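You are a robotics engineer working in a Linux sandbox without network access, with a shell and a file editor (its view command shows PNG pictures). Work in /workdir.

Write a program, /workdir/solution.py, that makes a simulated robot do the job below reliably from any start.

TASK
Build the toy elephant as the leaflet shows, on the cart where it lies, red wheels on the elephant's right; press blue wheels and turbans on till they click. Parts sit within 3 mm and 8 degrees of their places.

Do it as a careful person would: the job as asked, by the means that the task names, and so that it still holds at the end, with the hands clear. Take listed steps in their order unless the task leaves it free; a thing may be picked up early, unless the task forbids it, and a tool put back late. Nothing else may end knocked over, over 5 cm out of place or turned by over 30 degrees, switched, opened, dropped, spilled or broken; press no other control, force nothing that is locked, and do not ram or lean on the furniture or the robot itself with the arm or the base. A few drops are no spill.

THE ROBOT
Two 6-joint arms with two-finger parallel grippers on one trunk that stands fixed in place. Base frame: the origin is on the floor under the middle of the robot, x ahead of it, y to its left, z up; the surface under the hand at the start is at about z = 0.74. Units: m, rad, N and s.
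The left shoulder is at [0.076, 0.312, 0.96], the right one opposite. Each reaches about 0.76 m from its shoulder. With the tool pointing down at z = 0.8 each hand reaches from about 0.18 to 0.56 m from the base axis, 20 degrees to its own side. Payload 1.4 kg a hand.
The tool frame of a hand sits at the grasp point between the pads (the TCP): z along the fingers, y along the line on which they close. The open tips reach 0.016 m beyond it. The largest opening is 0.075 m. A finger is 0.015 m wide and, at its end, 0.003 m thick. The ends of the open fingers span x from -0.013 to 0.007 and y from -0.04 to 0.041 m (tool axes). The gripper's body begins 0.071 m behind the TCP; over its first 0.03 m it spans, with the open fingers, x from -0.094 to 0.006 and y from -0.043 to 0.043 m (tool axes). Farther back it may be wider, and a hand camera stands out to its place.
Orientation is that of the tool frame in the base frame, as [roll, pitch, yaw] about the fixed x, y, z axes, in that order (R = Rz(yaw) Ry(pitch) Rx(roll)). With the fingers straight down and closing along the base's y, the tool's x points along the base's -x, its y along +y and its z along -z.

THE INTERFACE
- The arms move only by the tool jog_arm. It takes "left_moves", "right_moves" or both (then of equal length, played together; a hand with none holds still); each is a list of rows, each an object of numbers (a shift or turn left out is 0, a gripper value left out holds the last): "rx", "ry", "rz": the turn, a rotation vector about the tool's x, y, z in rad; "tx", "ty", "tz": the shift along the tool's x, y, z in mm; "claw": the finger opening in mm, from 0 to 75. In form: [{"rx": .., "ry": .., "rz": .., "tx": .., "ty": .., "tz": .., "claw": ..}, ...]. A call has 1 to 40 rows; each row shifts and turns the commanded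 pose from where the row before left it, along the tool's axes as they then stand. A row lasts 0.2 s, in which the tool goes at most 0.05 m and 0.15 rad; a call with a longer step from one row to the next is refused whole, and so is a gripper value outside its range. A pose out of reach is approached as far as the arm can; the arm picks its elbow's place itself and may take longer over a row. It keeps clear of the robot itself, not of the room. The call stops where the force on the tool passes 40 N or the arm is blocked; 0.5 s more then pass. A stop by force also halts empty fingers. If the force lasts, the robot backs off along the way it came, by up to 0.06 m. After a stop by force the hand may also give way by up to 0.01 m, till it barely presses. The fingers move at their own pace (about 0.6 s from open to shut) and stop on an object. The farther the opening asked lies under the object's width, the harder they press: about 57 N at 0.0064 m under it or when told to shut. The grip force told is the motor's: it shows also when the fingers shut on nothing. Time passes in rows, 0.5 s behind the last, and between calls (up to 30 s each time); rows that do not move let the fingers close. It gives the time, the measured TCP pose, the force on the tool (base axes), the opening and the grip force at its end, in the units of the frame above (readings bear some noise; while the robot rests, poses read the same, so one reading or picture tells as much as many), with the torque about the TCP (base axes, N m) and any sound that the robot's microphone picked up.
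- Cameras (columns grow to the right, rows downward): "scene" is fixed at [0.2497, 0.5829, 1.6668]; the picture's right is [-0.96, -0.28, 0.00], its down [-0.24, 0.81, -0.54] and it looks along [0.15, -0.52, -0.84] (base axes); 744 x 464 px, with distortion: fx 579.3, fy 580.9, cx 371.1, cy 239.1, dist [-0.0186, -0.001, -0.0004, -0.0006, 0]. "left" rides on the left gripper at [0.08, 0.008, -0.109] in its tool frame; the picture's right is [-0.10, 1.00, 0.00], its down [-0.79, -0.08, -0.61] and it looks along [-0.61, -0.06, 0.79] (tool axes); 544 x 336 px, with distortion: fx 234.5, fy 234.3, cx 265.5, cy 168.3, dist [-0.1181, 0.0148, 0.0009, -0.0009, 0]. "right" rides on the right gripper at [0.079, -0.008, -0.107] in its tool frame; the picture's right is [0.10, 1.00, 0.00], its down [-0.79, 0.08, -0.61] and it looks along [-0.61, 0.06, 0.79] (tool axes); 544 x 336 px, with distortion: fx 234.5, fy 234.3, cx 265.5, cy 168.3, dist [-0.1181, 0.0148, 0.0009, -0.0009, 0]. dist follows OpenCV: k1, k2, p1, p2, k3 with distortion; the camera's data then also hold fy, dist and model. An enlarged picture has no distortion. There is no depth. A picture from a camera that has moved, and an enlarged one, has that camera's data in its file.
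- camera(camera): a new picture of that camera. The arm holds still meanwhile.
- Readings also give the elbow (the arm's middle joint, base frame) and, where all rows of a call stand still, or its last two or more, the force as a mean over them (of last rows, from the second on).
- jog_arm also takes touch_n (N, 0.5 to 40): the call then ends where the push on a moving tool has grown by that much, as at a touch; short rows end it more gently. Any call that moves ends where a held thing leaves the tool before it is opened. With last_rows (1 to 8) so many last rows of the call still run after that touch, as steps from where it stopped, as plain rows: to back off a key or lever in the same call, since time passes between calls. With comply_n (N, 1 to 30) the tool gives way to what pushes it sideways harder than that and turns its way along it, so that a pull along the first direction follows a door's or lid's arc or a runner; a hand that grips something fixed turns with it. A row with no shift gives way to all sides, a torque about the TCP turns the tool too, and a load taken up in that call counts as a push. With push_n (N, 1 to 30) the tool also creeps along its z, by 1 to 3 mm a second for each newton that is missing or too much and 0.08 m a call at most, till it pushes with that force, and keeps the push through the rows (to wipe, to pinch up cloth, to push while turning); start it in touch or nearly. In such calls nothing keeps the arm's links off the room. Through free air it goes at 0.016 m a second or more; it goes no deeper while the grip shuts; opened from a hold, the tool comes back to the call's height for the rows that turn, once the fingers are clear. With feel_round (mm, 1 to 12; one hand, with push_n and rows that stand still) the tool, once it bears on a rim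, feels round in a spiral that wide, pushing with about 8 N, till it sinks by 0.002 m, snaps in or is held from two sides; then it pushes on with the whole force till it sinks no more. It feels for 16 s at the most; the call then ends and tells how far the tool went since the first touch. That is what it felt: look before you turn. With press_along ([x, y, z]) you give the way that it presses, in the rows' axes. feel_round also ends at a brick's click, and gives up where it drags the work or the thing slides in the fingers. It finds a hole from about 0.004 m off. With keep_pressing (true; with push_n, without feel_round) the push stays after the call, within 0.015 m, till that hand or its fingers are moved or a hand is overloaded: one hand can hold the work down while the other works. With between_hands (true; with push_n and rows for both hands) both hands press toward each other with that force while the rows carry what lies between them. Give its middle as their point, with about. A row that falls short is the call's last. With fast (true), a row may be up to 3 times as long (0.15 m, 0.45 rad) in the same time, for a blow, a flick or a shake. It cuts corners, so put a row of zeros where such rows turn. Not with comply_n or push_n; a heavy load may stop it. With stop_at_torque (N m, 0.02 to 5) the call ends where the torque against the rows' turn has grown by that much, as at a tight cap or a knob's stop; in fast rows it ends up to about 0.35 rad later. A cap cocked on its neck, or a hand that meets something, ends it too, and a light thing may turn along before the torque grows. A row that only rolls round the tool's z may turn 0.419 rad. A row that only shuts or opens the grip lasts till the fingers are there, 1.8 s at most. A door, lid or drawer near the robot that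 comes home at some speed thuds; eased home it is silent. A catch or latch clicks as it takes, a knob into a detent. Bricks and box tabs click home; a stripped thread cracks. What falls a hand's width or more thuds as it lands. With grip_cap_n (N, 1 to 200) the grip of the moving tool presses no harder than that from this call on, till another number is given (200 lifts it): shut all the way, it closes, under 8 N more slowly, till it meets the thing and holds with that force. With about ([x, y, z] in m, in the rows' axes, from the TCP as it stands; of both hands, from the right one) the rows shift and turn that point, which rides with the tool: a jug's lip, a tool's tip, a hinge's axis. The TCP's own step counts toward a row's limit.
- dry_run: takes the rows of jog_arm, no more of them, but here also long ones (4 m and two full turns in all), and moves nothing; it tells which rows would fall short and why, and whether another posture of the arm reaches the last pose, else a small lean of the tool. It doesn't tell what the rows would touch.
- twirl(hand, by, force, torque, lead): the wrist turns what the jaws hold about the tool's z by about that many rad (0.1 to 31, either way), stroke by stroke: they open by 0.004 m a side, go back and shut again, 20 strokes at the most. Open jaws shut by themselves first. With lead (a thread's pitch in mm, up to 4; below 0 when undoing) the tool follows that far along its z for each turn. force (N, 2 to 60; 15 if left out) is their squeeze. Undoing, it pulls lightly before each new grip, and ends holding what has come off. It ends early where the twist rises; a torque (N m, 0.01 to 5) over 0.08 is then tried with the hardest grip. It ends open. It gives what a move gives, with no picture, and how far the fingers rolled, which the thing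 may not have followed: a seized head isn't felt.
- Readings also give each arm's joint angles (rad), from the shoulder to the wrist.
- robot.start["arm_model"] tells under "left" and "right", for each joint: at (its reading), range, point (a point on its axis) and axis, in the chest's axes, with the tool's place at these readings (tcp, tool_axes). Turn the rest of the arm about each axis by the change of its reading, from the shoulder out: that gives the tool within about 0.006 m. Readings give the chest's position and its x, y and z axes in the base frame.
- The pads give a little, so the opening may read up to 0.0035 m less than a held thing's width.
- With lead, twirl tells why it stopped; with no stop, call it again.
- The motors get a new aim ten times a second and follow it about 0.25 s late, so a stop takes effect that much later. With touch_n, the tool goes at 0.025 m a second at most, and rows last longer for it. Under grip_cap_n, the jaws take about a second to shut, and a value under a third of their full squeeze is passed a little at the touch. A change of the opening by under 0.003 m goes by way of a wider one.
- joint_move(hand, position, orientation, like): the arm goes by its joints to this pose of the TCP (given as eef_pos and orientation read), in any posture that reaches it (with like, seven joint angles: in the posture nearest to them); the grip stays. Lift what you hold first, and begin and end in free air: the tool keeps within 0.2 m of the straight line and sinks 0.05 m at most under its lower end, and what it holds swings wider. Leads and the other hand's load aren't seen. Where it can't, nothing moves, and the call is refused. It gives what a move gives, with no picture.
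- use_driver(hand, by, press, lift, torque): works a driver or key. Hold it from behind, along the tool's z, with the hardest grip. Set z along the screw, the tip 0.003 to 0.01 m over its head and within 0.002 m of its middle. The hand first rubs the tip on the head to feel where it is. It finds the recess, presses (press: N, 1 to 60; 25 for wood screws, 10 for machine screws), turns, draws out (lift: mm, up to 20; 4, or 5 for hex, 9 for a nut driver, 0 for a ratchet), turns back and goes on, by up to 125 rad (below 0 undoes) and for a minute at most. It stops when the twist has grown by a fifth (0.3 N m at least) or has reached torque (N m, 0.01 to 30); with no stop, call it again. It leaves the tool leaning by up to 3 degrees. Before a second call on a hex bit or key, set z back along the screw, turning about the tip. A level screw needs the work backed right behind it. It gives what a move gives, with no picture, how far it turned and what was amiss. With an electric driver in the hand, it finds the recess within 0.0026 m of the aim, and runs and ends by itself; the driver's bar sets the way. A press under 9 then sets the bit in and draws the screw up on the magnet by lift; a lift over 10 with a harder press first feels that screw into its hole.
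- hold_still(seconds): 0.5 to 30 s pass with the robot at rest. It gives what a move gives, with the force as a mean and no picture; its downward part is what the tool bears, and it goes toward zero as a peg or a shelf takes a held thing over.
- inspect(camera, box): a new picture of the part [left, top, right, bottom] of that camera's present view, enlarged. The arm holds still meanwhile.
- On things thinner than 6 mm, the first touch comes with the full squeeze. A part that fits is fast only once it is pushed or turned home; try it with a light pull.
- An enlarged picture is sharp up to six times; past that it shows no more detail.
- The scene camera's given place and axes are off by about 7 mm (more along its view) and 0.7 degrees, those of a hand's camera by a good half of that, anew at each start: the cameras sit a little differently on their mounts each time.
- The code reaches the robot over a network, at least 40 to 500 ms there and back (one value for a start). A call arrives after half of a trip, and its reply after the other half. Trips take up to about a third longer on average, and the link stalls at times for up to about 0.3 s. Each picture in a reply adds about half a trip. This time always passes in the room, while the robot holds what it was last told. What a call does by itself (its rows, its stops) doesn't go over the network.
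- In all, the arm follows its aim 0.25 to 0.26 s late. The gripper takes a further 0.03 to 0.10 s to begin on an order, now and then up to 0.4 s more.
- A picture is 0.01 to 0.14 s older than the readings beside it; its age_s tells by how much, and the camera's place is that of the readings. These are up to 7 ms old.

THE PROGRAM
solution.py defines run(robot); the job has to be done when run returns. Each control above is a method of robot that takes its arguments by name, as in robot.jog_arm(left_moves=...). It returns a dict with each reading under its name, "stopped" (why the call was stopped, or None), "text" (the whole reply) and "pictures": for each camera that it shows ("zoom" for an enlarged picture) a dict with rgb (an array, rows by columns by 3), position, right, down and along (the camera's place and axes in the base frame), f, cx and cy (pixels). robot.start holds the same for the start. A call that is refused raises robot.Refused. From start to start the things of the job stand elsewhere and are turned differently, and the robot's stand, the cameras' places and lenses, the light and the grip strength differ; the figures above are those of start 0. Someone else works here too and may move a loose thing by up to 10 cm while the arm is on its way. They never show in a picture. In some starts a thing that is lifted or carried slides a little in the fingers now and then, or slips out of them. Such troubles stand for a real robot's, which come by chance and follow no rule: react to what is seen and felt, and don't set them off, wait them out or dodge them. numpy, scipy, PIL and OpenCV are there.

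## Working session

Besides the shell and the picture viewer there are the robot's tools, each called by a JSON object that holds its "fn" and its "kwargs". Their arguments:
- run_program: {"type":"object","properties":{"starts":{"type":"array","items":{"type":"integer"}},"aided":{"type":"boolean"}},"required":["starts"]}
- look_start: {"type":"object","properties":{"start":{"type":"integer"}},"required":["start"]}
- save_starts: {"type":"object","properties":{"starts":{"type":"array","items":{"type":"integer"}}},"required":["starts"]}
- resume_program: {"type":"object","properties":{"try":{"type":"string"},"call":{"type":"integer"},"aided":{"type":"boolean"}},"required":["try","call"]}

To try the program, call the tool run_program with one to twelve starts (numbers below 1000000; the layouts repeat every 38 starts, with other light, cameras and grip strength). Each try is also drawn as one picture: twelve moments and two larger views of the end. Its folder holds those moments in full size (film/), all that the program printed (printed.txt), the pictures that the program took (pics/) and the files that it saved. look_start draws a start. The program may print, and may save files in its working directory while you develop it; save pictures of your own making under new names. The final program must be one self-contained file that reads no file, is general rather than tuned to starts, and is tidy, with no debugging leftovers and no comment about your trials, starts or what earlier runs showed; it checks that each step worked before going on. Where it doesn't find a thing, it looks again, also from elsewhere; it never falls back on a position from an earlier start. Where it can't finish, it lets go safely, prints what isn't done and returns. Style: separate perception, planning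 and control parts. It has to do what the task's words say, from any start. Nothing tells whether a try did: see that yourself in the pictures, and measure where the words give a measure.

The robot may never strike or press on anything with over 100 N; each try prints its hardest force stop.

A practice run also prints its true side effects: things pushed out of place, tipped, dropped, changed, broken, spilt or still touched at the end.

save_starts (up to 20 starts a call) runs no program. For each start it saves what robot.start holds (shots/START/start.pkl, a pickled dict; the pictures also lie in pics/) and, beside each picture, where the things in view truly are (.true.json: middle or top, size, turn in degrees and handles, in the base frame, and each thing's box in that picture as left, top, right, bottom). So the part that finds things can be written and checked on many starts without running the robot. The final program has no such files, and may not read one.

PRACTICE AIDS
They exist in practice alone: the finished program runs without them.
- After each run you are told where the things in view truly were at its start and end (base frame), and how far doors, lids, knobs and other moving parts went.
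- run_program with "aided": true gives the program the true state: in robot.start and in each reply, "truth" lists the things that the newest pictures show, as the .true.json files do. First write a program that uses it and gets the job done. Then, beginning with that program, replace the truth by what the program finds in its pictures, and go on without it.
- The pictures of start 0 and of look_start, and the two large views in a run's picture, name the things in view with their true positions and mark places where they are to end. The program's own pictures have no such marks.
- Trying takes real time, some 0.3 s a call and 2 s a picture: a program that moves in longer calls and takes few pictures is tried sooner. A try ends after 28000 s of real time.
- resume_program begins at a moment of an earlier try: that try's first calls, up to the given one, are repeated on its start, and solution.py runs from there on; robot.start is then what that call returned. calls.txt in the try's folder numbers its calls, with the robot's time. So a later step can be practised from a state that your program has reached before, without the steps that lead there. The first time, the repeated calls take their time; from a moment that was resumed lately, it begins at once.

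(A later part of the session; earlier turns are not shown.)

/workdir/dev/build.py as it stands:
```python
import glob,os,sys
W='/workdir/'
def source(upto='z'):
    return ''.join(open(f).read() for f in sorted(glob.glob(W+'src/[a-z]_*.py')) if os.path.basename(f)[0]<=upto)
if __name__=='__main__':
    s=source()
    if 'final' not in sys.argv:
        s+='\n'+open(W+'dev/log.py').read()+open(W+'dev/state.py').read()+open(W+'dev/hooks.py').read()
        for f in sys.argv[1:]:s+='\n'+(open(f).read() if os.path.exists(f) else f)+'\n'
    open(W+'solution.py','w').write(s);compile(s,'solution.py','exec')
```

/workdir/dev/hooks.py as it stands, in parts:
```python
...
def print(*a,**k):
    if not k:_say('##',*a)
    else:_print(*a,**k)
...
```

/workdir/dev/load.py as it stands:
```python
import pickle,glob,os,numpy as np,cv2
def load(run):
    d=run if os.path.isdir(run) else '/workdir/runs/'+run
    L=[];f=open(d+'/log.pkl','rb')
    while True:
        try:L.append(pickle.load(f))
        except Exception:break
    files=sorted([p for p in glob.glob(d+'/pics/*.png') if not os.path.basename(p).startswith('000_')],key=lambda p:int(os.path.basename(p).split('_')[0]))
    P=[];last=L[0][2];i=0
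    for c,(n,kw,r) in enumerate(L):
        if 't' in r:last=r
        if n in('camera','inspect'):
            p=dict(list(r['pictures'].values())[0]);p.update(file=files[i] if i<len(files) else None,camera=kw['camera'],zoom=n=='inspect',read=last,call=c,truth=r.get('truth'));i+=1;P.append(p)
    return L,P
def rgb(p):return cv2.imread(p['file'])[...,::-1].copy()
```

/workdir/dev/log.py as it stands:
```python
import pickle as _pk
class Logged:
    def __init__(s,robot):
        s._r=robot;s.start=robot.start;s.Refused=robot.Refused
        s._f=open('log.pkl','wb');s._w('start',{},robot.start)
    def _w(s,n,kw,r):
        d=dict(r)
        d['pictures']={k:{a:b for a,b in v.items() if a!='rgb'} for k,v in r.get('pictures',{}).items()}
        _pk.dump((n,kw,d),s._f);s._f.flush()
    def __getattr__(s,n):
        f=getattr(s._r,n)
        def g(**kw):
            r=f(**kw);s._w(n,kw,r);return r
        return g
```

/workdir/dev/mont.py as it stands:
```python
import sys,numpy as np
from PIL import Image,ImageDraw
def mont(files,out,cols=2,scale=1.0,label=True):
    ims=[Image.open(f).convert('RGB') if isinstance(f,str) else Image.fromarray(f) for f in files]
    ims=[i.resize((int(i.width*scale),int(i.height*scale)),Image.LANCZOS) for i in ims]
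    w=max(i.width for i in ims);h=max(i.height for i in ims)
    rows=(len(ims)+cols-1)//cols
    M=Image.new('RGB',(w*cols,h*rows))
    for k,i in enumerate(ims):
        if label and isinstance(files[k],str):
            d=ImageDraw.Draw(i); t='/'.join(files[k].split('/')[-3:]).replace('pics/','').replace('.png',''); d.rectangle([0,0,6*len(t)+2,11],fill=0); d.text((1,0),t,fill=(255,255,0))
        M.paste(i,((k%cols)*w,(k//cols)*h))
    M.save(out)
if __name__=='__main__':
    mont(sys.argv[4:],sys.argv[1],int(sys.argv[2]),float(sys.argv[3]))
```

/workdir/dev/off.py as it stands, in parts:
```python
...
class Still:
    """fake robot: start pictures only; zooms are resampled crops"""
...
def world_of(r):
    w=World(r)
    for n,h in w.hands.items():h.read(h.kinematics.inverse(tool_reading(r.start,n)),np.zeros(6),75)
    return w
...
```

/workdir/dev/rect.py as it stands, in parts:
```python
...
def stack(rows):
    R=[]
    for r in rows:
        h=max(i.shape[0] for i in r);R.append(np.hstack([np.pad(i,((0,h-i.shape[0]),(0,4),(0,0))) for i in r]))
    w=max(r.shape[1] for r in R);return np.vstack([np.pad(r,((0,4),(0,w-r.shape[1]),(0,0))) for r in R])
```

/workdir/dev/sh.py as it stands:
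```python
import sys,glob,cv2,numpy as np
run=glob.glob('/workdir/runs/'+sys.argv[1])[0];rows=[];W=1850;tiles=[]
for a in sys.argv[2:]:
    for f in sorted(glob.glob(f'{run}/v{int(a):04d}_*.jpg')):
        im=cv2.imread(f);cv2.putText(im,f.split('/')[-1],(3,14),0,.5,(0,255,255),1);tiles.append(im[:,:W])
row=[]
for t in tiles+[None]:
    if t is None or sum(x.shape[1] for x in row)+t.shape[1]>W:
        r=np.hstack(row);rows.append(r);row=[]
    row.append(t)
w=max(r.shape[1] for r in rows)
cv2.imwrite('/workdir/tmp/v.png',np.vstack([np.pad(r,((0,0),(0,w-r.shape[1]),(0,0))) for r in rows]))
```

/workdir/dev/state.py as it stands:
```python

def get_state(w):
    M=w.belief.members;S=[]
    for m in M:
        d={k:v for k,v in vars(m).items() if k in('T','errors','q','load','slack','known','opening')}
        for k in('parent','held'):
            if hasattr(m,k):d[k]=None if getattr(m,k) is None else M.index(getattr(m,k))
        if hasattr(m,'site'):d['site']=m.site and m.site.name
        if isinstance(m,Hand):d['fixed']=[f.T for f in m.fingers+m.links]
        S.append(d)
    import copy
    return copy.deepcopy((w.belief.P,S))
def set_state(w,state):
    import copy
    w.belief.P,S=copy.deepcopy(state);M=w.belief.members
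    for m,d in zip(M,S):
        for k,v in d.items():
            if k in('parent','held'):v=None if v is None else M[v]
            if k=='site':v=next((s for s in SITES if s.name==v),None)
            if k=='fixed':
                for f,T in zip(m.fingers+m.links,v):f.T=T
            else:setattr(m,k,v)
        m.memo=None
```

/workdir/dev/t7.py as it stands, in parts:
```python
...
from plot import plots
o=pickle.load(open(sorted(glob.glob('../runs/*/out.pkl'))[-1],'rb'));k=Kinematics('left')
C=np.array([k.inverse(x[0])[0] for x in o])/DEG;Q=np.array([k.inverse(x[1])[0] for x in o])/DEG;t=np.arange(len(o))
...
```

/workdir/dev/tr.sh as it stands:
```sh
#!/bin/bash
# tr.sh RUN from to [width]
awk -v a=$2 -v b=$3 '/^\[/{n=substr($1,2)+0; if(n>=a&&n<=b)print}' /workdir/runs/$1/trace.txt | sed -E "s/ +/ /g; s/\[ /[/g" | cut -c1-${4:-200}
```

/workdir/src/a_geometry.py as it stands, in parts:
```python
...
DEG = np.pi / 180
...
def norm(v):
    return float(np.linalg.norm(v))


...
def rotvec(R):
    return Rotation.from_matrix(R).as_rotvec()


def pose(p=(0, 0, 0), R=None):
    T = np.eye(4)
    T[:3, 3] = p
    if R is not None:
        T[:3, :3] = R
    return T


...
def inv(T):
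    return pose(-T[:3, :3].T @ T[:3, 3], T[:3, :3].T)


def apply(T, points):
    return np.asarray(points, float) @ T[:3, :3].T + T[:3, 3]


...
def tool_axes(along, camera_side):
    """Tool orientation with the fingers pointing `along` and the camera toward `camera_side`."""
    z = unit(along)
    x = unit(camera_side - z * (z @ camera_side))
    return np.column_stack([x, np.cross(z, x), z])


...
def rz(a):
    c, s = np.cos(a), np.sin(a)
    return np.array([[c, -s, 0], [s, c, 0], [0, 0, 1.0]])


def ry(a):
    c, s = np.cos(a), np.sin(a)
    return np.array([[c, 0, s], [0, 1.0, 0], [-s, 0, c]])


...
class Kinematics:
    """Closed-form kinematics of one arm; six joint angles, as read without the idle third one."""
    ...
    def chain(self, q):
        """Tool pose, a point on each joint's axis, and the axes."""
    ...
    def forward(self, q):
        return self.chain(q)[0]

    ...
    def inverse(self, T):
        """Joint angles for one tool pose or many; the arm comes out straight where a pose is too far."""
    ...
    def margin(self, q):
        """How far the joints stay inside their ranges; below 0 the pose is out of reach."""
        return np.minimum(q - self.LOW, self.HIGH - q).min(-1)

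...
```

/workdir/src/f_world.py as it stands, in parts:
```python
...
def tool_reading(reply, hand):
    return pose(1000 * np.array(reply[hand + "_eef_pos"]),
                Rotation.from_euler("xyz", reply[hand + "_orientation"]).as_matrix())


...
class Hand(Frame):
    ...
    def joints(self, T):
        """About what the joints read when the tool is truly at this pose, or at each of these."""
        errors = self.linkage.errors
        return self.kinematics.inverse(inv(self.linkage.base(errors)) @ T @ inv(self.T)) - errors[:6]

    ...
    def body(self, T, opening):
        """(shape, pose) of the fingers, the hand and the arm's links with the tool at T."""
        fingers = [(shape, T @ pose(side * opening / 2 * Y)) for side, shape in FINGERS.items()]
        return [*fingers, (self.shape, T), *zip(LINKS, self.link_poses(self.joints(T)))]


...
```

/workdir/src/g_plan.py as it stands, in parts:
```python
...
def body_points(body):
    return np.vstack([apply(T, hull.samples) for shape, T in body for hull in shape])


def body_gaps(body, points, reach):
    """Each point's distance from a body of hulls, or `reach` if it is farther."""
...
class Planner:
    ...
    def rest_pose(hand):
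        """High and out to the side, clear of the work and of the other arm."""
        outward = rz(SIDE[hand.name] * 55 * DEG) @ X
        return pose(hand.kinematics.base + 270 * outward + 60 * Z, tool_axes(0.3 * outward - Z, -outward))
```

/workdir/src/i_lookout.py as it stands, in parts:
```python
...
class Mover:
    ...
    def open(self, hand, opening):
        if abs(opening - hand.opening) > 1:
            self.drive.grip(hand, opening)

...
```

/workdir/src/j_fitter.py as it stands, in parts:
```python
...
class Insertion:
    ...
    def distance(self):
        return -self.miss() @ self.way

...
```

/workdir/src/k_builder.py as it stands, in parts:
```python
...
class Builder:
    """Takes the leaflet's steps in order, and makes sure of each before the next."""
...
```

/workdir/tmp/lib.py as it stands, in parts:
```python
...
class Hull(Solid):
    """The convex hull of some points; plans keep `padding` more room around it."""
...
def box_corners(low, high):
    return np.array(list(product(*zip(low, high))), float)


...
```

```bash
cd /workdir/dev && cat > t16.py <<'E'
from off import *
np.set_printoptions(precision=0)
for run,c,h in(('019_start0',669,'right'),('019_start1',554,'left'),('019_start3',396,'left'),('019_start3',398,'left'),('019_start3',564,'left')):
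    L,_=load(run);k=Kinematics(h);T=tool_reading(L[c][2],h);q=k.inverse(T);print(run,c,len(L[c][1].get(h+'_moves',[])),q/DEG,np.delete(L[c][2][h+'_joint angles'],2)/DEG,T[:3,3],k.chain(q)[1][2:5].tolist().__repr__()[:0],*k.chain(q)[1][2:5],'cam',apply(T,(85,0,-120)),'z',100*T[:3,2])
E
python t16.py; ./tr.sh 019_start3 372 398 170; ./tr.sh 019_start0 667 669;  ./tr.sh 019_start1 548 554; ./tr.sh 019_start3 550 564
```

```text
019_start0 669 40 [ 97.  23. 107.  64. 162. -65.] [ 97.  23. 107.  63. 162. -65.] [ 193.   28. 1010.]  [  46. -178. 1203.] [  19.   47. 1092.] [  21.   30. 1020.] cam [ 105.   10. 1127.] z [ 95.   4. -30.]
019_start1 554 21 [ 69.  53.  76.  42. 139.  82.] [ 69.  53.  76.  42. 139.  82.] [ 323. -119.  798.]  [ 142.   85. 1120.] [ 223. -128. 1012.] [ 227. -139.  939.] cam [ 182. -158.  811.] z [ 74.  18. -65.]
019_start3 396 40 [ 95.   9. 123.  85. 142.   8.] [ 95.   9. 123.  85. 142.   8.] [175. 150. 982.]  [  55.  238. 1221.] [  37.   16. 1101.] [  41.   60. 1042.] cam [  76.  186. 1085.] z [ 81.  31. -50.]
019_start3 398 0 [ 95.   9. 123.  85. 142.   8.] [ 95.   9. 123.  85. 142.   8.] [175. 150. 982.]  [  55.  238. 1221.] [  37.   16. 1101.] [  41.   60. 1042.] cam [  76.  186. 1085.] z [ 81.  31. -50.]
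019_start3 564 4 [ 39.  18. 139.  26.  99.  93.] [ 39.  18. 139.  26.  99.  93.] [238. 131. 765.]  [ 138.  236. 1211.] [ 256.  139. 1010.] [253. 141. 936.] cam [181.  46. 870.] z [  6.  15. -99.]
[372] follow -> elephant True l0.86x97 r0.78x110 s0.72x160 / l0.84x99 r0.78x114 s0.74x160 err[10.1 1.9 0.2] sd[0.12, 0.27, 0.14]
[372] inspect -> elephant [0.6 -0.4 0.4] [0.1 -0.1 -0.1]
[372] ADVANCE ears t=649 real=880 cpu=69
[373] next_carry ears None .
[373] next_carry -> <ears 0.6 to ears>
[373] take ears <right c0.1 z[0.0, 0.34, -0.94] x[0. -0.9 -0.3] at[543.7 -142.9 785.1] o25>
[379] follow -> ears True r0.77x46 l0.86x95 s0.78x64 r0.88x37 / r0.75x45 l0.85x95 s0.79x63 r0.91x36 err[10.5 2.7 1.6] sd[0.12, 0.22, 0.07]
[386] follow -> ears True r0.76x37 l0.78x73 s0.69x61 / r0.70x51 l0.82x71 s0.73x61 err[10.5 2.7 1.6] sd[0.13, 0.24, 0.07]
[391] follow -> ears True l0.72x92 r0.60x35 s0.70x65 / l0.70x93 r0.56x40 s0.71x66 err[10.6 3. 0.7] sd[0.14, 0.26, 0.21] inhand[-23. 0.1 50.5][-0.332, 0.0, -0.943] w6.1
[391] bring <ears 0.6 to ears>
[395] follow -> ears True r0.75x37 s0.66x101 / r0.75x40 s0.66x101 err[8.7 3.3 1.3] sd[0.13, 0.29, 0.21] inhand[-23.5 0.2 50.4][-0.336, -0.003, -0.942] w6.1
[395] insert <right c0.3 z[0.0, 0.33, -0.94] x[-0. -0.9 -0.3] at[391.7 43.6 879.4] o25> ears
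[396] !! left hand out of reach, approached as far as the arm can: row 36 (row 36: the arm would meet the robot's body; short by 0.008 m and 0.07 rad)
[396] !! the left forearm leant on something, up to 10 N
[396] ## Setback at the ears: the arm fell short
[397] !! the left forearm leant on something, up to 9 N
[398] !! the left forearm leant on something, up to 6 N
[398] put_back right
[667] next_carry front turban None .
[667] next_carry -> <turban 2.3 to front turban>
[667] take turban <right c0.8 z[0.47, 0.15, -0.87] x[-0.8 -0.2 -0.5] at[593. -35.2 760. ] o39>
[669] !! right hand out of reach, approached as far as the arm can: row 6 (row 6: the arm would meet the robot's body; short by 0.034 m and 0.0 rad)
[669] ## Setback at the front turban: the arm fell short
[553] follow -> rider True l0.54x98 / l0.53x97 err[-1.1 -0.6 1.3] sd[0.55, 0.4, 0.28] inhand[11.6 -0.1 21.2][-0.772, -0.001, -0.635] w16.5
[553] bring <rider 6.5 to [310.8 -105.6 740.5]>
[554] !! left hand out of reach, approached as far as the arm can: row 18 (row 18: the arm would meet the robot's body; short by 0.009 m and 0.0 rad)
[554] ## Setback at the front rider: the arm fell short
[552] follow -> saddle True l0.75x112 s0.76x136 / l0.75x120 s0.79x137 err[9.2 2.7 0.2] sd[0.14, 0.19, 0.16]
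[552] inspect -> saddle [0.5 0.7 0.8] [0.5 -0.1 -0.1]
[552] ADVANCE seat t=965 real=1266 cpu=106
[556] follow -> turban True r0.92x83 l0.89x72 s0.85x130 / r0.91x79 l0.91x68 s0.84x125 err[11.8 2.6 0.6] sd[0.13, 0.24, 0.09]
[556] next_carry seat None .
[556] next_carry -> <seat 0.5 to seat>
[556] take seat <left c0.5 z[0.1, 0.14, -0.98] x[-0.6 -0.8 -0.2] at[246.7 128. 759.8] o52>
[561] follow -> seat True l0.68x154 s0.74x134 l0.61x153 / l0.67x155 s0.73x133 l0.59x153 err[9.4 1. -0.3] sd[0.1, 0.13, 0.05]
[564] !! left hand out of reach, approached as far as the arm can: row 4 (row 4: the arm would meet the robot's body; short by 0.004 m and 0.0 rad)
[564] ## Setback at the seat: the arm fell short
```

View /workdir/runs/019_start1/film.png

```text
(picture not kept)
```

```bash
cd /workdir && cat > tmp/x.py <<'E'
def run(robot):
    import pickle,re
    b=Builder(robot);d=b.drive;out=[];rnd=np.random.default_rng(0)
    for h in b.world.hands.values():d.run(h,[h.joints(b.planner.rest_pose(h))])
    h=b.world.hands['left'];arm=d.arms[h];K=h.kinematics
    T0=pose([380,120,1000],ry(-.4)@tool_axes(-Z,-X));d.run(h,[K.inverse(T0)])
    box=Hull(box_corners((-100,-150,0),(110,150,1000)))
    while len(out)<450:
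        T=pose(rnd.uniform((120,-250,750),(380,420,1080)),rz(rnd.uniform(-3.2,3.2))@ry(rnd.uniform(0,1.1))@tool_axes(-Z,-X)@rz(rnd.uniform(0,6.3)))
        q=K.inverse(T)
        if K.margin(q)<.05:continue
        g=box.distance(body_points(h.body(T,75))).min()
        if not 0<g<110 or (g>70 and rnd.random()<.6):continue
        rows=[];A=arm.aim
        for p in np.linspace(K.inverse(A),q,5)[1:]:
            l=inv(A)@K.forward(p);A=A@l;rows.append(dict(zip(("tx", "ty", "tz", "rx", "ry", "rz"), map(float, (*l[:3,3], *rotvec(l[:3,:3]))))))
        r=robot.dry_run(left_moves=rows);out.append((q,r['text']))
    pickle.dump(out,open('out.pkl','wb'))
E
python dev/build.py tmp/x.py
```

```text
(no output)
```

{"fn": "run_program", "kwargs": {"starts": [1], "aided": true}}

```text
start 1: the program ran to its end; ended at 45 s after 453 calls; force stops 0; side effects: none; picture: runs/020_start1/film.png
truly, at the start (base frame, m): red wheel with axle middle [0.368, 0.33, 0.768], turned -69.0 degrees; red wheel with axle middle [0.448, 0.33, 0.768], turned -69.0 degrees; wooden elephant middle [0.589, 0.4, 0.791], turned -37.0 degrees; elephant ears middle [0.583, -0.057, 0.77], turned -90.0 degrees; red saddle middle [0.318, 0.423, 0.76], turned 153.0 degrees; yellow seat middle [0.293, 0.333, 0.751], turned 140.0 degrees; toy parasol middle [0.616, -0.18, 0.776], turned 106.0 degrees; blue rider middle [0.364, 0.012, 0.764], turned -29.0 degrees; green guard middle [0.282, -0.195, 0.762], turned -131.0 degrees; blue rider middle [0.678, 0.088, 0.764], turned -47.0 degrees; green guard middle [0.505, -0.142, 0.762], turned -95.0 degrees; blue wheel middle [0.368, -0.02, 0.768], turned 180.0 degrees; blue wheel middle [0.448, -0.02, 0.768], turned 180.0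 degrees; orange turban middle [0.472, -0.092, 0.748], turned 94.0 degrees; orange turban middle [0.459, -0.175, 0.748], turned -64.0 degrees; gilt spire middle [0.323, -0.43, 0.76], turned -90.0 degrees
truly, at the end (base frame, m): red wheel with axle middle [0.368, 0.33, 0.768], turned -69.0 degrees; red wheel with axle middle [0.448, 0.33, 0.768], turned -69.0 degrees; wooden elephant middle [0.589, 0.4, 0.791], turned -37.0 degrees; elephant ears middle [0.583, -0.057, 0.77], turned -90.0 degrees; red saddle middle [0.318, 0.423, 0.76], turned 153.0 degrees; yellow seat middle [0.293, 0.333, 0.751], turned 140.0 degrees; toy parasol middle [0.616, -0.18, 0.776], turned 106.0 degrees; blue rider middle [0.364, 0.012, 0.764], turned -29.0 degrees; green guard middle [0.282, -0.195, 0.762], turned -131.0 degrees; blue rider middle [0.678, 0.088, 0.764], turned -47.0 degrees; green guard middle [0.505, -0.142, 0.762], turned -95.0 degrees; blue wheel middle [0.368, -0.02, 0.768], turned 180.0 degrees; blue wheel middle [0.448, -0.02, 0.768], turned 180.0 degrees; orange turban middle [0.472, -0.092, 0.748], turned 94.0 degrees; orange turban middle [0.459, -0.175, 0.748], turned -64.0 degrees; pine toy cart middle [0.483, 0.13, 0.776], turned 180.0 degrees
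```

```bash
cd /workdir/dev && cat > t16.py <<'E'
from off import *
import re,collections
o=pickle.load(open(sorted(glob.glob('../runs/*/out.pkl'))[-1],'rb'));K=Kinematics('left')
print(collections.Counter(re.sub(r'[-\d.]+','N',t)[:150] for q,t in o).most_common(6))
w=world_of(Still(1));h=w.hands['left'];h.linkage.errors*=0
bad=np.array(["robot's body" in t for q,t in o]);P=np.array([body_points(h.body(K.forward(q),75)) for q,t in o]);print(bad.mean(),P.shape)
im=np.full((600,1500,3),255,np.uint8)
ok=P[~bad].reshape(-1,3)
for i,(lo,hi) in enumerate(((700,800),(800,880),(880,960),(960,1020),(1020,1070))):
    s=ok[(ok[:,2]>lo)&(ok[:,2]<hi)&(ok[:,0]<290)&(ok[:,0]>0)&(abs(ok[:,1]-100)<390)];im[((s[:,1]+300)*.75).astype(int),(s[:,0]+300*i).astype(int)]=0
    for x in(0,100,150,200):im[::4,x+300*i]=(0,0,255)
for y in range(-200,401,100):im[int((y+300)*.75),::4]=(255,0,0)
cv2.imwrite('../tmp/v.png',im)
E
python t16.py
```

```text
[('every row is in reach', 375), ("left hand would fall short: row N (row N: the arm would meet the robot's body; short by N m and N rad; no clear posture reaches the last pose from her", 65), ("left hand would fall short: row N, N (row N: the arm would meet the robot's body; short by N m and N rad; no clear posture reaches the last pose from ", 6), ('left hand would fall short: row N (row N: the arm would meet the other arm; short by N m and N rad; no clear posture reaches the last pose from here; ', 2), ("left hand would fall short: row N, N, N (row N: the arm would meet the robot's body; short by N m and N rad; no clear posture reaches the last pose fr", 1), ('left hand would fall short: row N (row N: the arm would meet the other arm; short by N m and N rad; no clear posture reaches the last pose from here)', 1)]
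0.16 (450, 707, 3)
```

View /workdir/tmp/v.png

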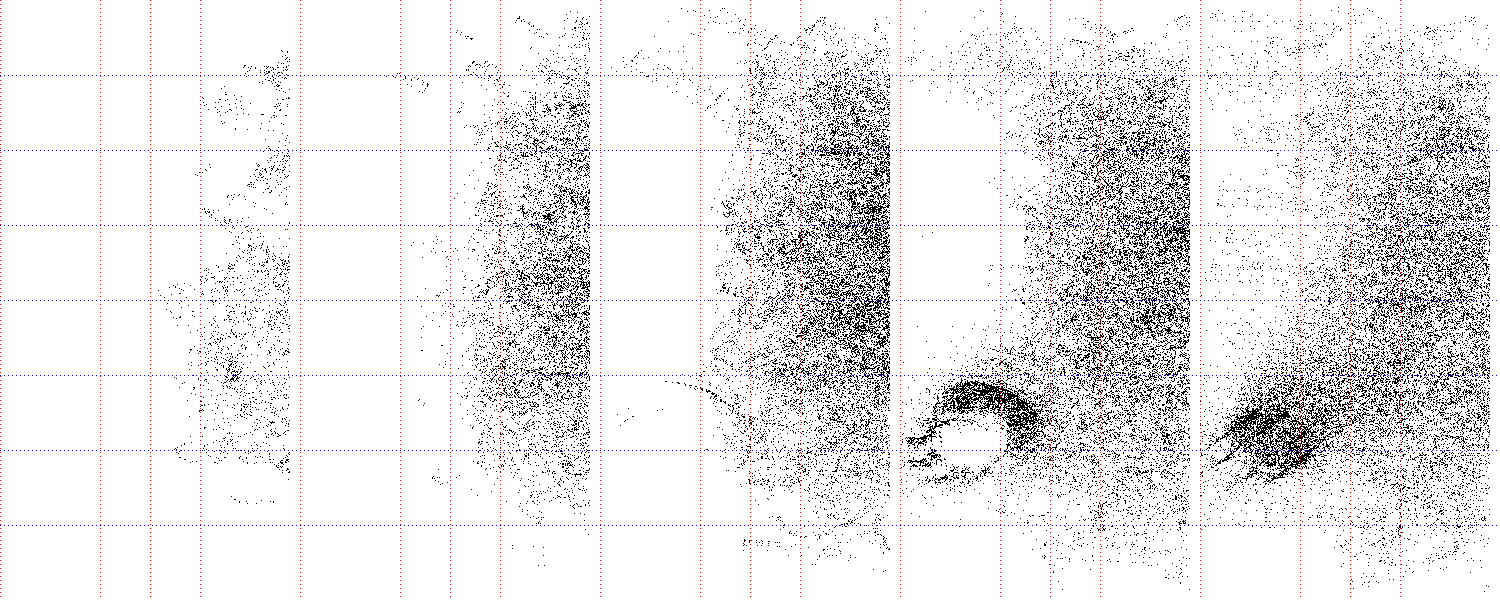

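```bash
cd /workdir/dev && cat >> t16.py <<'E'
box=Hull(box_corners((-100,-170,0),(110,170,1000)));R=[]
for (q,t),b in zip(o,bad):
    T=K.forward(q);g=[box.distance(apply(A,hl.samples)).min() for sh,A in h.body(T,75) for hl in sh]
    s=re.findall(r'short by ([\d.]+)',t)
    R.append([b,1e3*float(s[0]) if b else 0,min(g[:6]),*g[6:],*apply(T,(85,0,-120))])
R=np.array(R);np.set_printoptions(precision=0)
print('cols: bad short fingers palm motor cam rod upper fore wrist')
print('ok min',R[~bad,2:10].min(0),np.percentile(R[~bad,2:10],2,axis=0))
B=R[bad];print(B[np.argsort(-B[:,2:10].min(1))][:24])
G=R[~bad];print(G[np.argsort(G[:,5])][:10])
E
python t16.py | tail -37
```

```text
0.16 (450, 707, 3)
cols: bad short fingers palm motor cam rod upper fore wrist
ok min [ -8.   1.   8.   0.   8. -10.   3.   5.] [ 4. 15. 22. 12. 26.  1. 28. 18.]
[[   1.   38.   91.  113.  148.  240.  183.  111.  161.  175.  104.  424.  926.]
 [   1.   63.  166.  173.  201.   82.  105.   88.  131.  195.  198.  283.  933.]
 [   1.   41.  120.  130.  157.  112.  114.   80.  121.  149.  251.  272.  947.]
 [   1.   94.   85.   84.   78.  220.  145.   87.   79.   78.  218.  414.  874.]
 [   1.   22.  139.  147.  177.   76.   98.   93.  124.  159.  142.  271.  889.]
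 [   1.   13.   72.   91.  128.  206.  165.  110.  147.  135.  125.  404.  954.]
 [   1.   96.   87.   84.   73.  214.  140.   88.   71.   72.  130.  401.  963.]
 [   1.   16.   77.   90.   96.  172.  113.   70.   83.   88.  195.  358.  936.]
 [   1.   16.   86.  106.  127.   69.   87.   86.  115.  148.  210.  187.  885.]
 [   1.   18.   54.   57.   81.   65.   74.   91.   69.   71.  201.  143.  922.]
 [   1.   13.  168.  155.  100.   79.   89.   49.   56.  106.  204.  271.  987.]
 [   1.   26.   49.   64.   93.   48.   65.   92.   96.   90.   30.  237. 1017.]
 [   1.   55.   47.   87.  117.   77.   90.  115.  174.  144.  216.  239.  879.]
 [   1.   37.   44.   60.   72.  142.  105.   93.   81.   82.   48.  325.  920.]
 [   1.    6.   51.   78.  104.  140.  133.   43.   86.  125.  266.  175.  899.]
 [   1.   91.   41.   54.   63.  143.   87.   90.   63.   58.   87.  329.  921.]
 [   1.   13.   70.   71.   90.   41.   49.   93.  120.   83.  175.  163. 1037.]
 [   1.    8.   41.   60.   81.   96.  103.   76.   88.   84.  214.  271.  982.]
 [   1.   21.   40.   57.   73.   66.   76.   88.   67.   79.  203.  132.  924.]
 [   1.   66.   91.   76.   43.  138.   99.   60.   53.   40.  116.  328.  950.]
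 [   1.   66.   87.   86.   40.  149.   93.   96.   42.   40.  101.  335.  925.]
 [   1.   58.   91.   86.   84.   39.   54.   74.   59.   59.  127.  228.  797.]
 [   1.    3.   54.   73.  102.   90.  103.   38.   59.   80.  215.  137.  762.]
 [   1.   14.   47.   62.   86.   51.   67.   37.   48.   62.  179.   91.  845.]]
[[   0.    0.   83.   66.   48.    0.    8.  115.   98.   38.  123.  180.  953.]
 [   0.    0.   61.   64.   71.    2.   20.   41.   93.   65.  144. -151. 1003.]
 [   0.    0.  102.   98.   87.    2.   22.   54.   40.   47.  141.   23.  885.]
 [   0.    0.   12.   27.   64.    2.   18.   61.  105.   73.  105.   86. 1030.]
 [   0.    0.   12.   24.   59.    3.   10.   77.   89.   52.  105.  180. 1008.]
 [   0.    0.   85.   92.  121.    6.   28.   72.   87.  115.  147.  105.  935.]
 [   0.    0.  111.  112.  128.    8.   28.   34.   83.  120.  142.    9.  922.]
 [   0.    0.   63.   53.   74.    9.   25.  101.  157.   97.   99.  123. 1035.]
 [   0.    0.   97.   84.   56.   14.   24.   56.  105.   46.  148. -118.  987.]
 [   0.    0.   98.   85.   96.   14.   33.   71.   96.  107.  155.  178.  891.]]
```

```bash
cd /workdir/dev && cat > t16.py <<'E'
from off import *
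import re
o=pickle.load(open('../runs/020_start1/out.pkl','rb'));K=Kinematics('left')
o=[x for x in o if 'other arm' not in x[1]]
for q in([69,53,76,42,139,82],[39,18,139,26,99,93],[95,9,123,85,142,8],[97,23,107,64,162,-65]):o.append((np.array(q)*DEG,"robot's body short by 0.0 "))
w=world_of(Still(1));h=w.hands['left'];h.linkage.errors*=0
bad=np.array(["robot's body" in t for q,t in o]);B=[h.body(K.forward(q),75) for q,t in o]
P=np.array([body_points(b[:3]+b[4:]) for b in B]);H=np.array([body_points(b[:3]) for b in B]);U=np.array([body_points(b[3:4]) for b in B])
own=np.array([body_gaps(b[3:4],p,200).min() for b,p in zip(B,H)])
def boxd(P,a,b,c,r):
    d=np.stack([P[...,0]-a+r,abs(P[...,1])-b+r,P[...,2]-c+r],-1);return (np.linalg.norm(np.maximum(d,0),axis=-1)+np.minimum(d.max(-1),0)-r).min(1)
def parts(p):
    return np.array([boxd(P,*p[:3],abs(p[9])),boxd(P,*p[3:6],0),np.maximum(np.hypot(H[...,0]-60,H[...,1]-300)-p[6],H[...,2]-p[7]).min(1),own-p[8]])
def loss(p):
    d=parts(p).min(0);return (np.log1p(np.logaddexp(0,np.where(bad,d,-d)/4))*np.where(bad,3,1)).sum()
from scipy.optimize import minimize
r=minimize(loss,[120,170,1000,160,400,840,80,1000,0,20],method='Powell',options=dict(maxfev=1200));p=r.x;np.set_printoptions(precision=0);print(p,r.fun)
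D=parts(p);d=D.min(0)
for i in np.r_[np.flatnonzero(bad)[np.argsort(-d[bad])[:8]],np.flatnonzero(~bad)[np.argsort(d[~bad])[:5]]]:
    T=K.forward(o[i][0]);print(bad[i],D[:,i],re.findall(r'short by ([\d.]+)',o[i][1]),o[i][0]/DEG,T[:3,3],apply(T,(85,0,-120)))
print(np.bincount(D[:,bad].argmin(0)))
E
python t16.py
```

```text
[  98.  129.  999.  170. 1105.  856.   67. 1000.   -8.   71.] 29.299513434588828
True [68.  0. 79. 94.] ['0.032'] [ 27.  40. 116.  80.  73.  92.] [166. 145. 838.] [251.  52. 914.]
True [83. 31.  0. 62.] ['0.005'] [ 16. -35. 146.  66.  91.  96.] [180. 225. 905.] [ 161.  140. 1024.]
True [118.  60.  -2.  53.] ['0.013'] [-15. -63. 151.  66. 132.  99.] [170. 410. 951.] [204. 271. 987.]
True [ 16.  -2. 225. 191.] ['0.005'] [ 69.  27. 108.  46.  90. -85.] [225. -10. 826.] [302.  25. 946.]
True [66. -5. 76. 92.] ['0.008'] [ 42.   2. 132.  54.  84. -42.] [202. 188. 860.] [214. 271. 982.]
True [105.  23.  11.  -5.] ['0.007'] [ 37. -12. 136.  64. 101.  -0.] [179. 250. 902.] [ 111.  273. 1030.]
True [ 49.  -7. 116. 149.] ['0.0'] [ 39.  18. 139.  26.  99.  93.] [237. 134. 764.] [180.  48. 869.]
True [ 55.  -7. 321. 208.] ['0.006'] [ 69.  32. 101.   5.  58. -65.] [ 198. -210.  872.] [ 294. -101.  893.]
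False [ 99.   4. -21.  65.] [] [ 40.  19. 150.  25. 140.   0.] [236. 317. 814.] [129. 287. 911.]
False [ 47. -12. 115. 130.] [] [ 63.  34. 127.  38. 124. -43.] [261. 167. 792.] [237. 173. 937.]
False [48. -8. 14. 39.] [] [ 56.  26. 149.  28. 148. -18.] [249. 285. 837.] [154. 269. 948.]
False [128.  94.  20.  -3.] [] [ 32. -38. 131.  79.  98.   0.] [154. 270. 972.] [  59.  308. 1077.]
False [ 38. 112.  -3.  30.] [] [-69. -63. 141.  79.  53.  45.] [ 197.  306. 1006.] [ 136.  217. 1105.]
[ 2 63 10  1]
```

```bash
cd /workdir/dev && ./tr.sh 019_start1 351 371 190; ./tr.sh 019_start0 679 691 190; ./tr.sh 019_start3 232 246 150;  ./tr.sh 019_start3 423 462 150; python sh.py 019_start1 368 369 362
```

```text
[353] follow -> saddle True l0.80x160 s0.59x132 / l0.81x155 s0.54x132 err[-2.8 -0.1 0.1] sd[0.14, 0.14, 0.12]
[356] follow -> seat True l0.78x160 r0.66x160 s0.69x153 / l0.77x160 r0.66x160 s0.71x153 err[-2.7 -0.4 0.3] sd[0.1, 0.11, 0.09]
[358] follow -> rider True l0.83x111 s0.76x92 / l0.82x110 s0.77x94 err[-2. -0.4 0.1] sd[0.13, 0.12, 0.1]
[358] next_carry saddle None .
[358] next_carry -> <saddle 0.0 to saddle>
[358] take saddle <left c0.0 z[0.15, -0.08, -0.99] x[-0.9 0.4 -0.2] at[314.2 423.4 777.5] o57>
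[362] follow -> saddle False l0.00x160 l0.00x160 / l0.00x160 l0.00x160 err[-63.8 -60.1 0.2] sd[0.11, 0.11, 0.11]
[362] ## Setback at the saddle: the saddle isn't where it was
[368] follow -> axle True s0.48x147 / s0.60x101 err[-3. -1.5 3. ] sd[0.72, 0.33, 2.6]
[368] inspect -> front axle [0.4 -3.2 -1. ] [-4.3 0. -1. ]
[369] follow -> axle True s0.47x141 / s0.57x85 err[-0. -1.2 -2.2] sd[0.77, 0.3, 1.97]
[369] inspect -> rear axle [2.3 -2.7 -5.4] [-3.8 0. -1.2]
[370] follow -> wheel True s0.31x110 / s0.60x119 err[-3.6 -1.5 7.3] sd[0.94, 0.6, 3.32]
[370] inspect -> front blue wheel [-0.3 -0.3 -0.2] [-2.3 -0.1 -1.9]
[371] follow -> wheel True s0.69x74 / s0.68x88 err[-1. -1.4 -1. ] sd[0.69, 0.3, 1.74]
[371] inspect -> rear blue wheel [-0.3 -0.1 -0.3] [-0.3 0. 0.1]
[679] follow -> wheel True l0.76x160 / l0.76x160 err[-0.1 -0.1 0.2] sd[0.19, 0.12, 0.16]
[679] inspect -> rear blue wheel [-0.1 -0.1 -0.3] [0.1 -0. -0. ]
[681] follow -> elephant True l0.82x74 s0.79x160 / l0.83x72 s0.79x160 err[1.4 0.2 0.4] sd[0.09, 0.11, 0.09]
[681] inspect -> elephant [0.1 0.3 0.7] [0.1 -0.1 -0.1]
[683] follow -> ears True l0.67x63 s0.75x125 / l0.67x63 s0.71x115 err[0.4 0. 1.7] sd[0.11, 0.13, 0.12]
[683] inspect -> ears [0.3 0.5 1. ] [-0.1 -0.1 -0.2]
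[684] follow -> saddle True s0.68x85 / s0.81x88 err[3.4 -5.3 -9.9] sd[0.46, 1.03, 1.68]
[684] inspect -> saddle [3.6 -6.7 -9.4] [-4. -1.2 -0.2]
[686] follow -> seat True l0.69x55 s0.69x160 / l0.68x55 s0.67x160 err[0.4 -0.3 0.5] sd[0.09, 0.1, 0.1]
[686] inspect -> seat [0.2 -0.5 1. ] [-0.3 -0.3 -0.3]
[688] follow -> rider True l0.64x56 s0.73x59 / l0.63x56 s0.70x60 err[0.3 -0.5 0.1] sd[0.13, 0.14, 0.11]
[688] inspect -> rear rider [0.4 0.4 -0.1] [0.2 0.5 -0. ]
[689] follow -> rider True s0.78x90 / s0.76x92 err[0.7 -0.2 0.2] sd[0.13, 0.15, 0.16]
[689] inspect -> front rider [-0.1 0.3 -0.4] [0.3 0.2 0. ]
[690] follow -> turban True s0.85x160 / s0.84x160 err[0.3 -0.2 0.9] sd[0.12, 0.17, 0.2]
[690] inspect -> rear turban [0. 0.1 0.5] [-0.2 -0.3 0. ]
[690] ADVANCE saddle t=1082 real=1434 cpu=136
[691] next_carry saddle None .
[691] next_carry -> None
[691] ## Setback at the saddle: no way to do it was found
[234] follow -> wheel True r0.89x160 / r0.90x160 err[9.5 1.2 0.9] sd[0.16, 0.26, 0.19]
[234] inspect -> front blue wheel [0.7 -2. -0.9] [0.7 -0. -0. ]
[234] ## Setback at the front blue wheel: it doesn't sit in its place
[238] follow -> axle True s0.90x160 / s0.90x160 err[9. 3.5 1.4] sd[0.11, 0.29, 0.25]
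[238] inspect -> front axle [-0.1 -0.1 0.8] [0.5 0. -0.1]
[239] follow -> axle True s0.90x160 / s0.91x160 err[8.9 3.3 0.7] sd[0.13, 0.23, 0.2]
[239] inspect -> rear axle [-0.4 -0.9 0. ] [0.5 0. -0.1]
[239] follow -> wheel False / err[9.6 1.6 0.3] sd[0.2, 0.23, 0.22]
[240] view -> left True [-148.9 -51.1 157.6]
[241] follow -> wheel False / err[9.6 1.6 0.3] sd[0.2, 0.23, 0.22]
[243] view -> right True [-120.5 -103.5 159.2]
[245] follow -> wheel True r0.85x160 r0.82x137 / r0.85x160 r0.82x134 err[9.3 1.9 0.7] sd[0.15, 0.13, 0.16]
[245] inspect -> front blue wheel [0.4 -1.8 -1. ] [-0. 0. 0.1]
[245] ADVANCE rear blue wheel t=448 real=578 cpu=47
[246] next_carry rear blue wheel <left c0.5 z[0.0, -0.54, -0.84] x[-1. -0. -0.] at[521.9 136.9 780.1] o0> .
[246] next_carry -> <wheel 1.7 to rear blue wheel>
[246] take wheel <right c0.3 z[-0.0, 0.57, -0.82] x[0. -0.8 -0.6] at[328.2 -79.3 776.4] o65>
[423] follow -> elephant True l0.82x107 s0.81x160 / l0.84x106 s0.80x160 err[10.1 2. 0.2] sd[0.11, 0.15, 0.11]
[423] inspect -> elephant [0.5 -0.3 0.5] [0. -0.1 -0.1]
[423] ADVANCE ears t=745 real=1000 cpu=82
[424] next_carry ears None .
[424] next_carry -> <ears 0.8 to ears>
[424] take ears <right c0.2 z[-0.0, 0.5, -0.87] x[0. -0.9 -0.5] at[543.1 -72.7 784.5] o25>
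[429] follow -> ears True r0.60x62 l0.74x97 s0.71x69 r0.61x54 / r0.58x66 l0.75x97 s0.75x65 r0.57x59 err[10.4 2.7 1.5] sd[0.12, 0.15, 0.06]
[437] follow -> ears True r0.62x68 l0.66x65 s0.75x39 / r0.62x69 l0.66x65 s0.73x38 err[10.4 2.4 1.5] sd[0.14, 0.17, 0.06]
[443] follow -> ears True r0.58x70 l0.21x91 s0.61x45 / r0.58x72 l0.54x94 s0.63x50 err[10.1 2. 1.1] sd[0.14, 0.18, 0.16] inhand[48. 0. 28.1][-0.364, 0.
[443] bring <ears 0.8 to ears>
[443] ## Setback at the ears: the ears sits badly in the hand
[444] put_back right
[447] follow -> ears True r0.60x75 l0.52x95 s0.58x54 / r0.59x75 l0.51x96 s0.58x54 / r0.46x35 l0.11x97 s0.13x62 err[10.9 2.1 1.5] sd[0.13, 0.18, 0.16] 
[447] bring <ears 0.5 to [543.5 -104.5 744.5]>
[451] follow -> ears True r0.62x75 l0.57x96 s0.61x58 / r0.63x76 l0.58x96 s0.64x58 err[10.5 2.8 0.7] sd[0.12, 0.16, 0.15] inhand[48. 0.1 28.3][-0.362, 
[451] set_down <right c0.5 z[0.0, 0.36, -0.93] x[0. -0.9 -0.4] at[543.6 -70. 788.2] o25> .
[459] follow -> ears True r0.80x37 l0.71x98 s0.69x56 / r0.74x43 l0.71x99 s0.68x58 err[10.5 3. 1.5] sd[0.14, 0.17, 0.07]
[462] follow -> axle True s0.92x160 / s0.92x160 err[9.7 2.2 0.5] sd[0.1, 0.16, 0.14]
[462] inspect -> front axle [0.1 -1. -0.2] [0.1 0. 0.2]
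```

View /workdir/tmp/v.png

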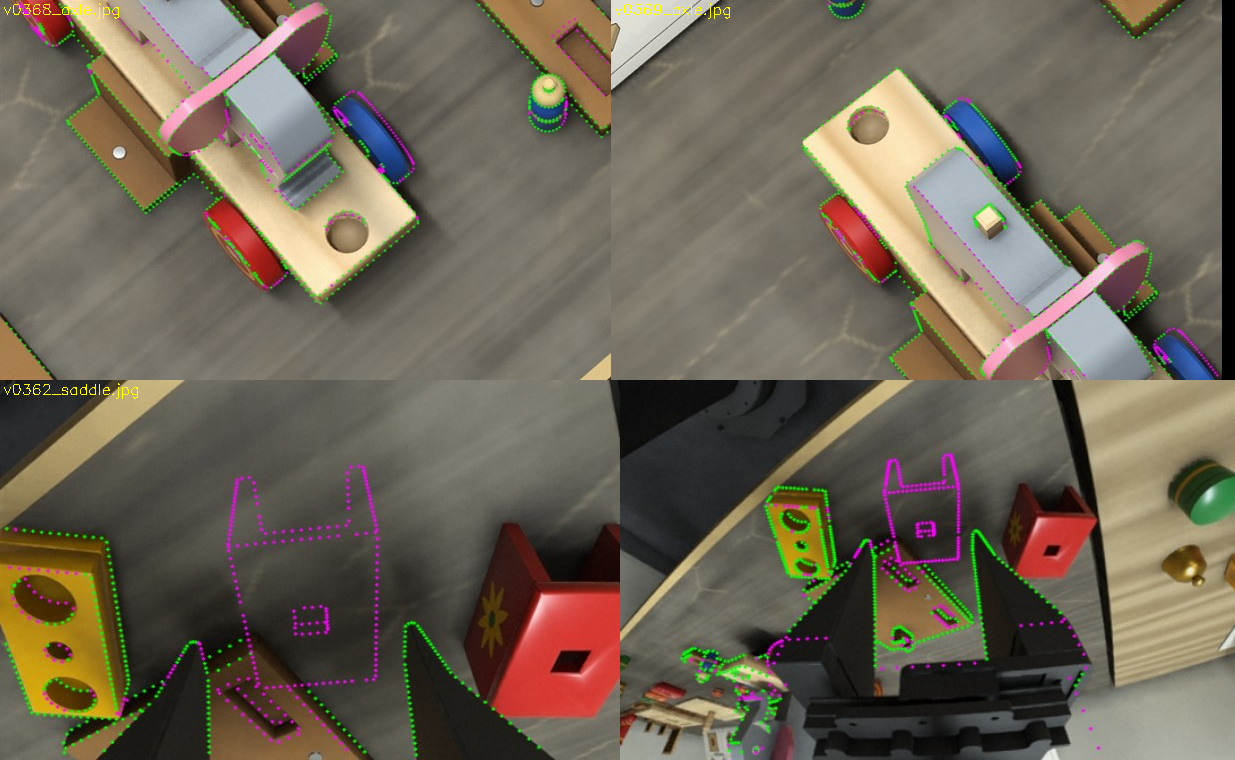

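```bash
cd /workdir && wc -l src/*.py dev/*.py && ls runs
```

```text
   183 src/a_geometry.py
   219 src/b_solids.py
   228 src/c_shapes.py
   279 src/d_vision.py
   228 src/e_belief.py
   293 src/f_world.py
   450 src/g_plan.py
   133 src/h_control.py
   140 src/i_lookout.py
   263 src/j_fitter.py
   120 src/k_builder.py
   105 dev/ba.py
    20 dev/ba0.py
    10 dev/build.py
     8 dev/ed.py
    12 dev/fake.py
    97 dev/hooks.py
    18 dev/leaf.py
    15 dev/load.py
    14 dev/log.py
    15 dev/mont.py
    55 dev/off.py
    13 dev/pix.py
    13 dev/plot.py
    36 dev/rect.py
    12 dev/sh.py
    29 dev/shp.py
    26 dev/simple_arm.py
    21 dev/snap.py
    23 dev/state.py
    13 dev/t1.py
    28 dev/t10.py
    15 dev/t11.py
    10 dev/t12.py
    32 dev/t13.py
    16 dev/t14.py
     8 dev/t15.py
    21 dev/t16.py
     5 dev/t17.py
    14 dev/t18.py
    14 dev/t2.py
    29 dev/t3.py
    36 dev/t4.py
    10 dev/t5.py
    17 dev/t6.py
     6 dev/t7.py
    32 dev/t8.py
    13 dev/t9.py
    16 dev/trk.py
  3413 total
002_start0
003_start0
004_start6
005_start0
006_start0
006_start12
006_start2
006_start6
007_start13
007_start15
007_start19
007_start3
008_start11
008_start15
008_start19
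009_start0
009_start3
010_start3
011_start3
012_start3
013_start1
014_start1
015_start1
016_start1
017_start1
018_start1
018_start3
019_start0
019_start1
019_start3
020_start1
```

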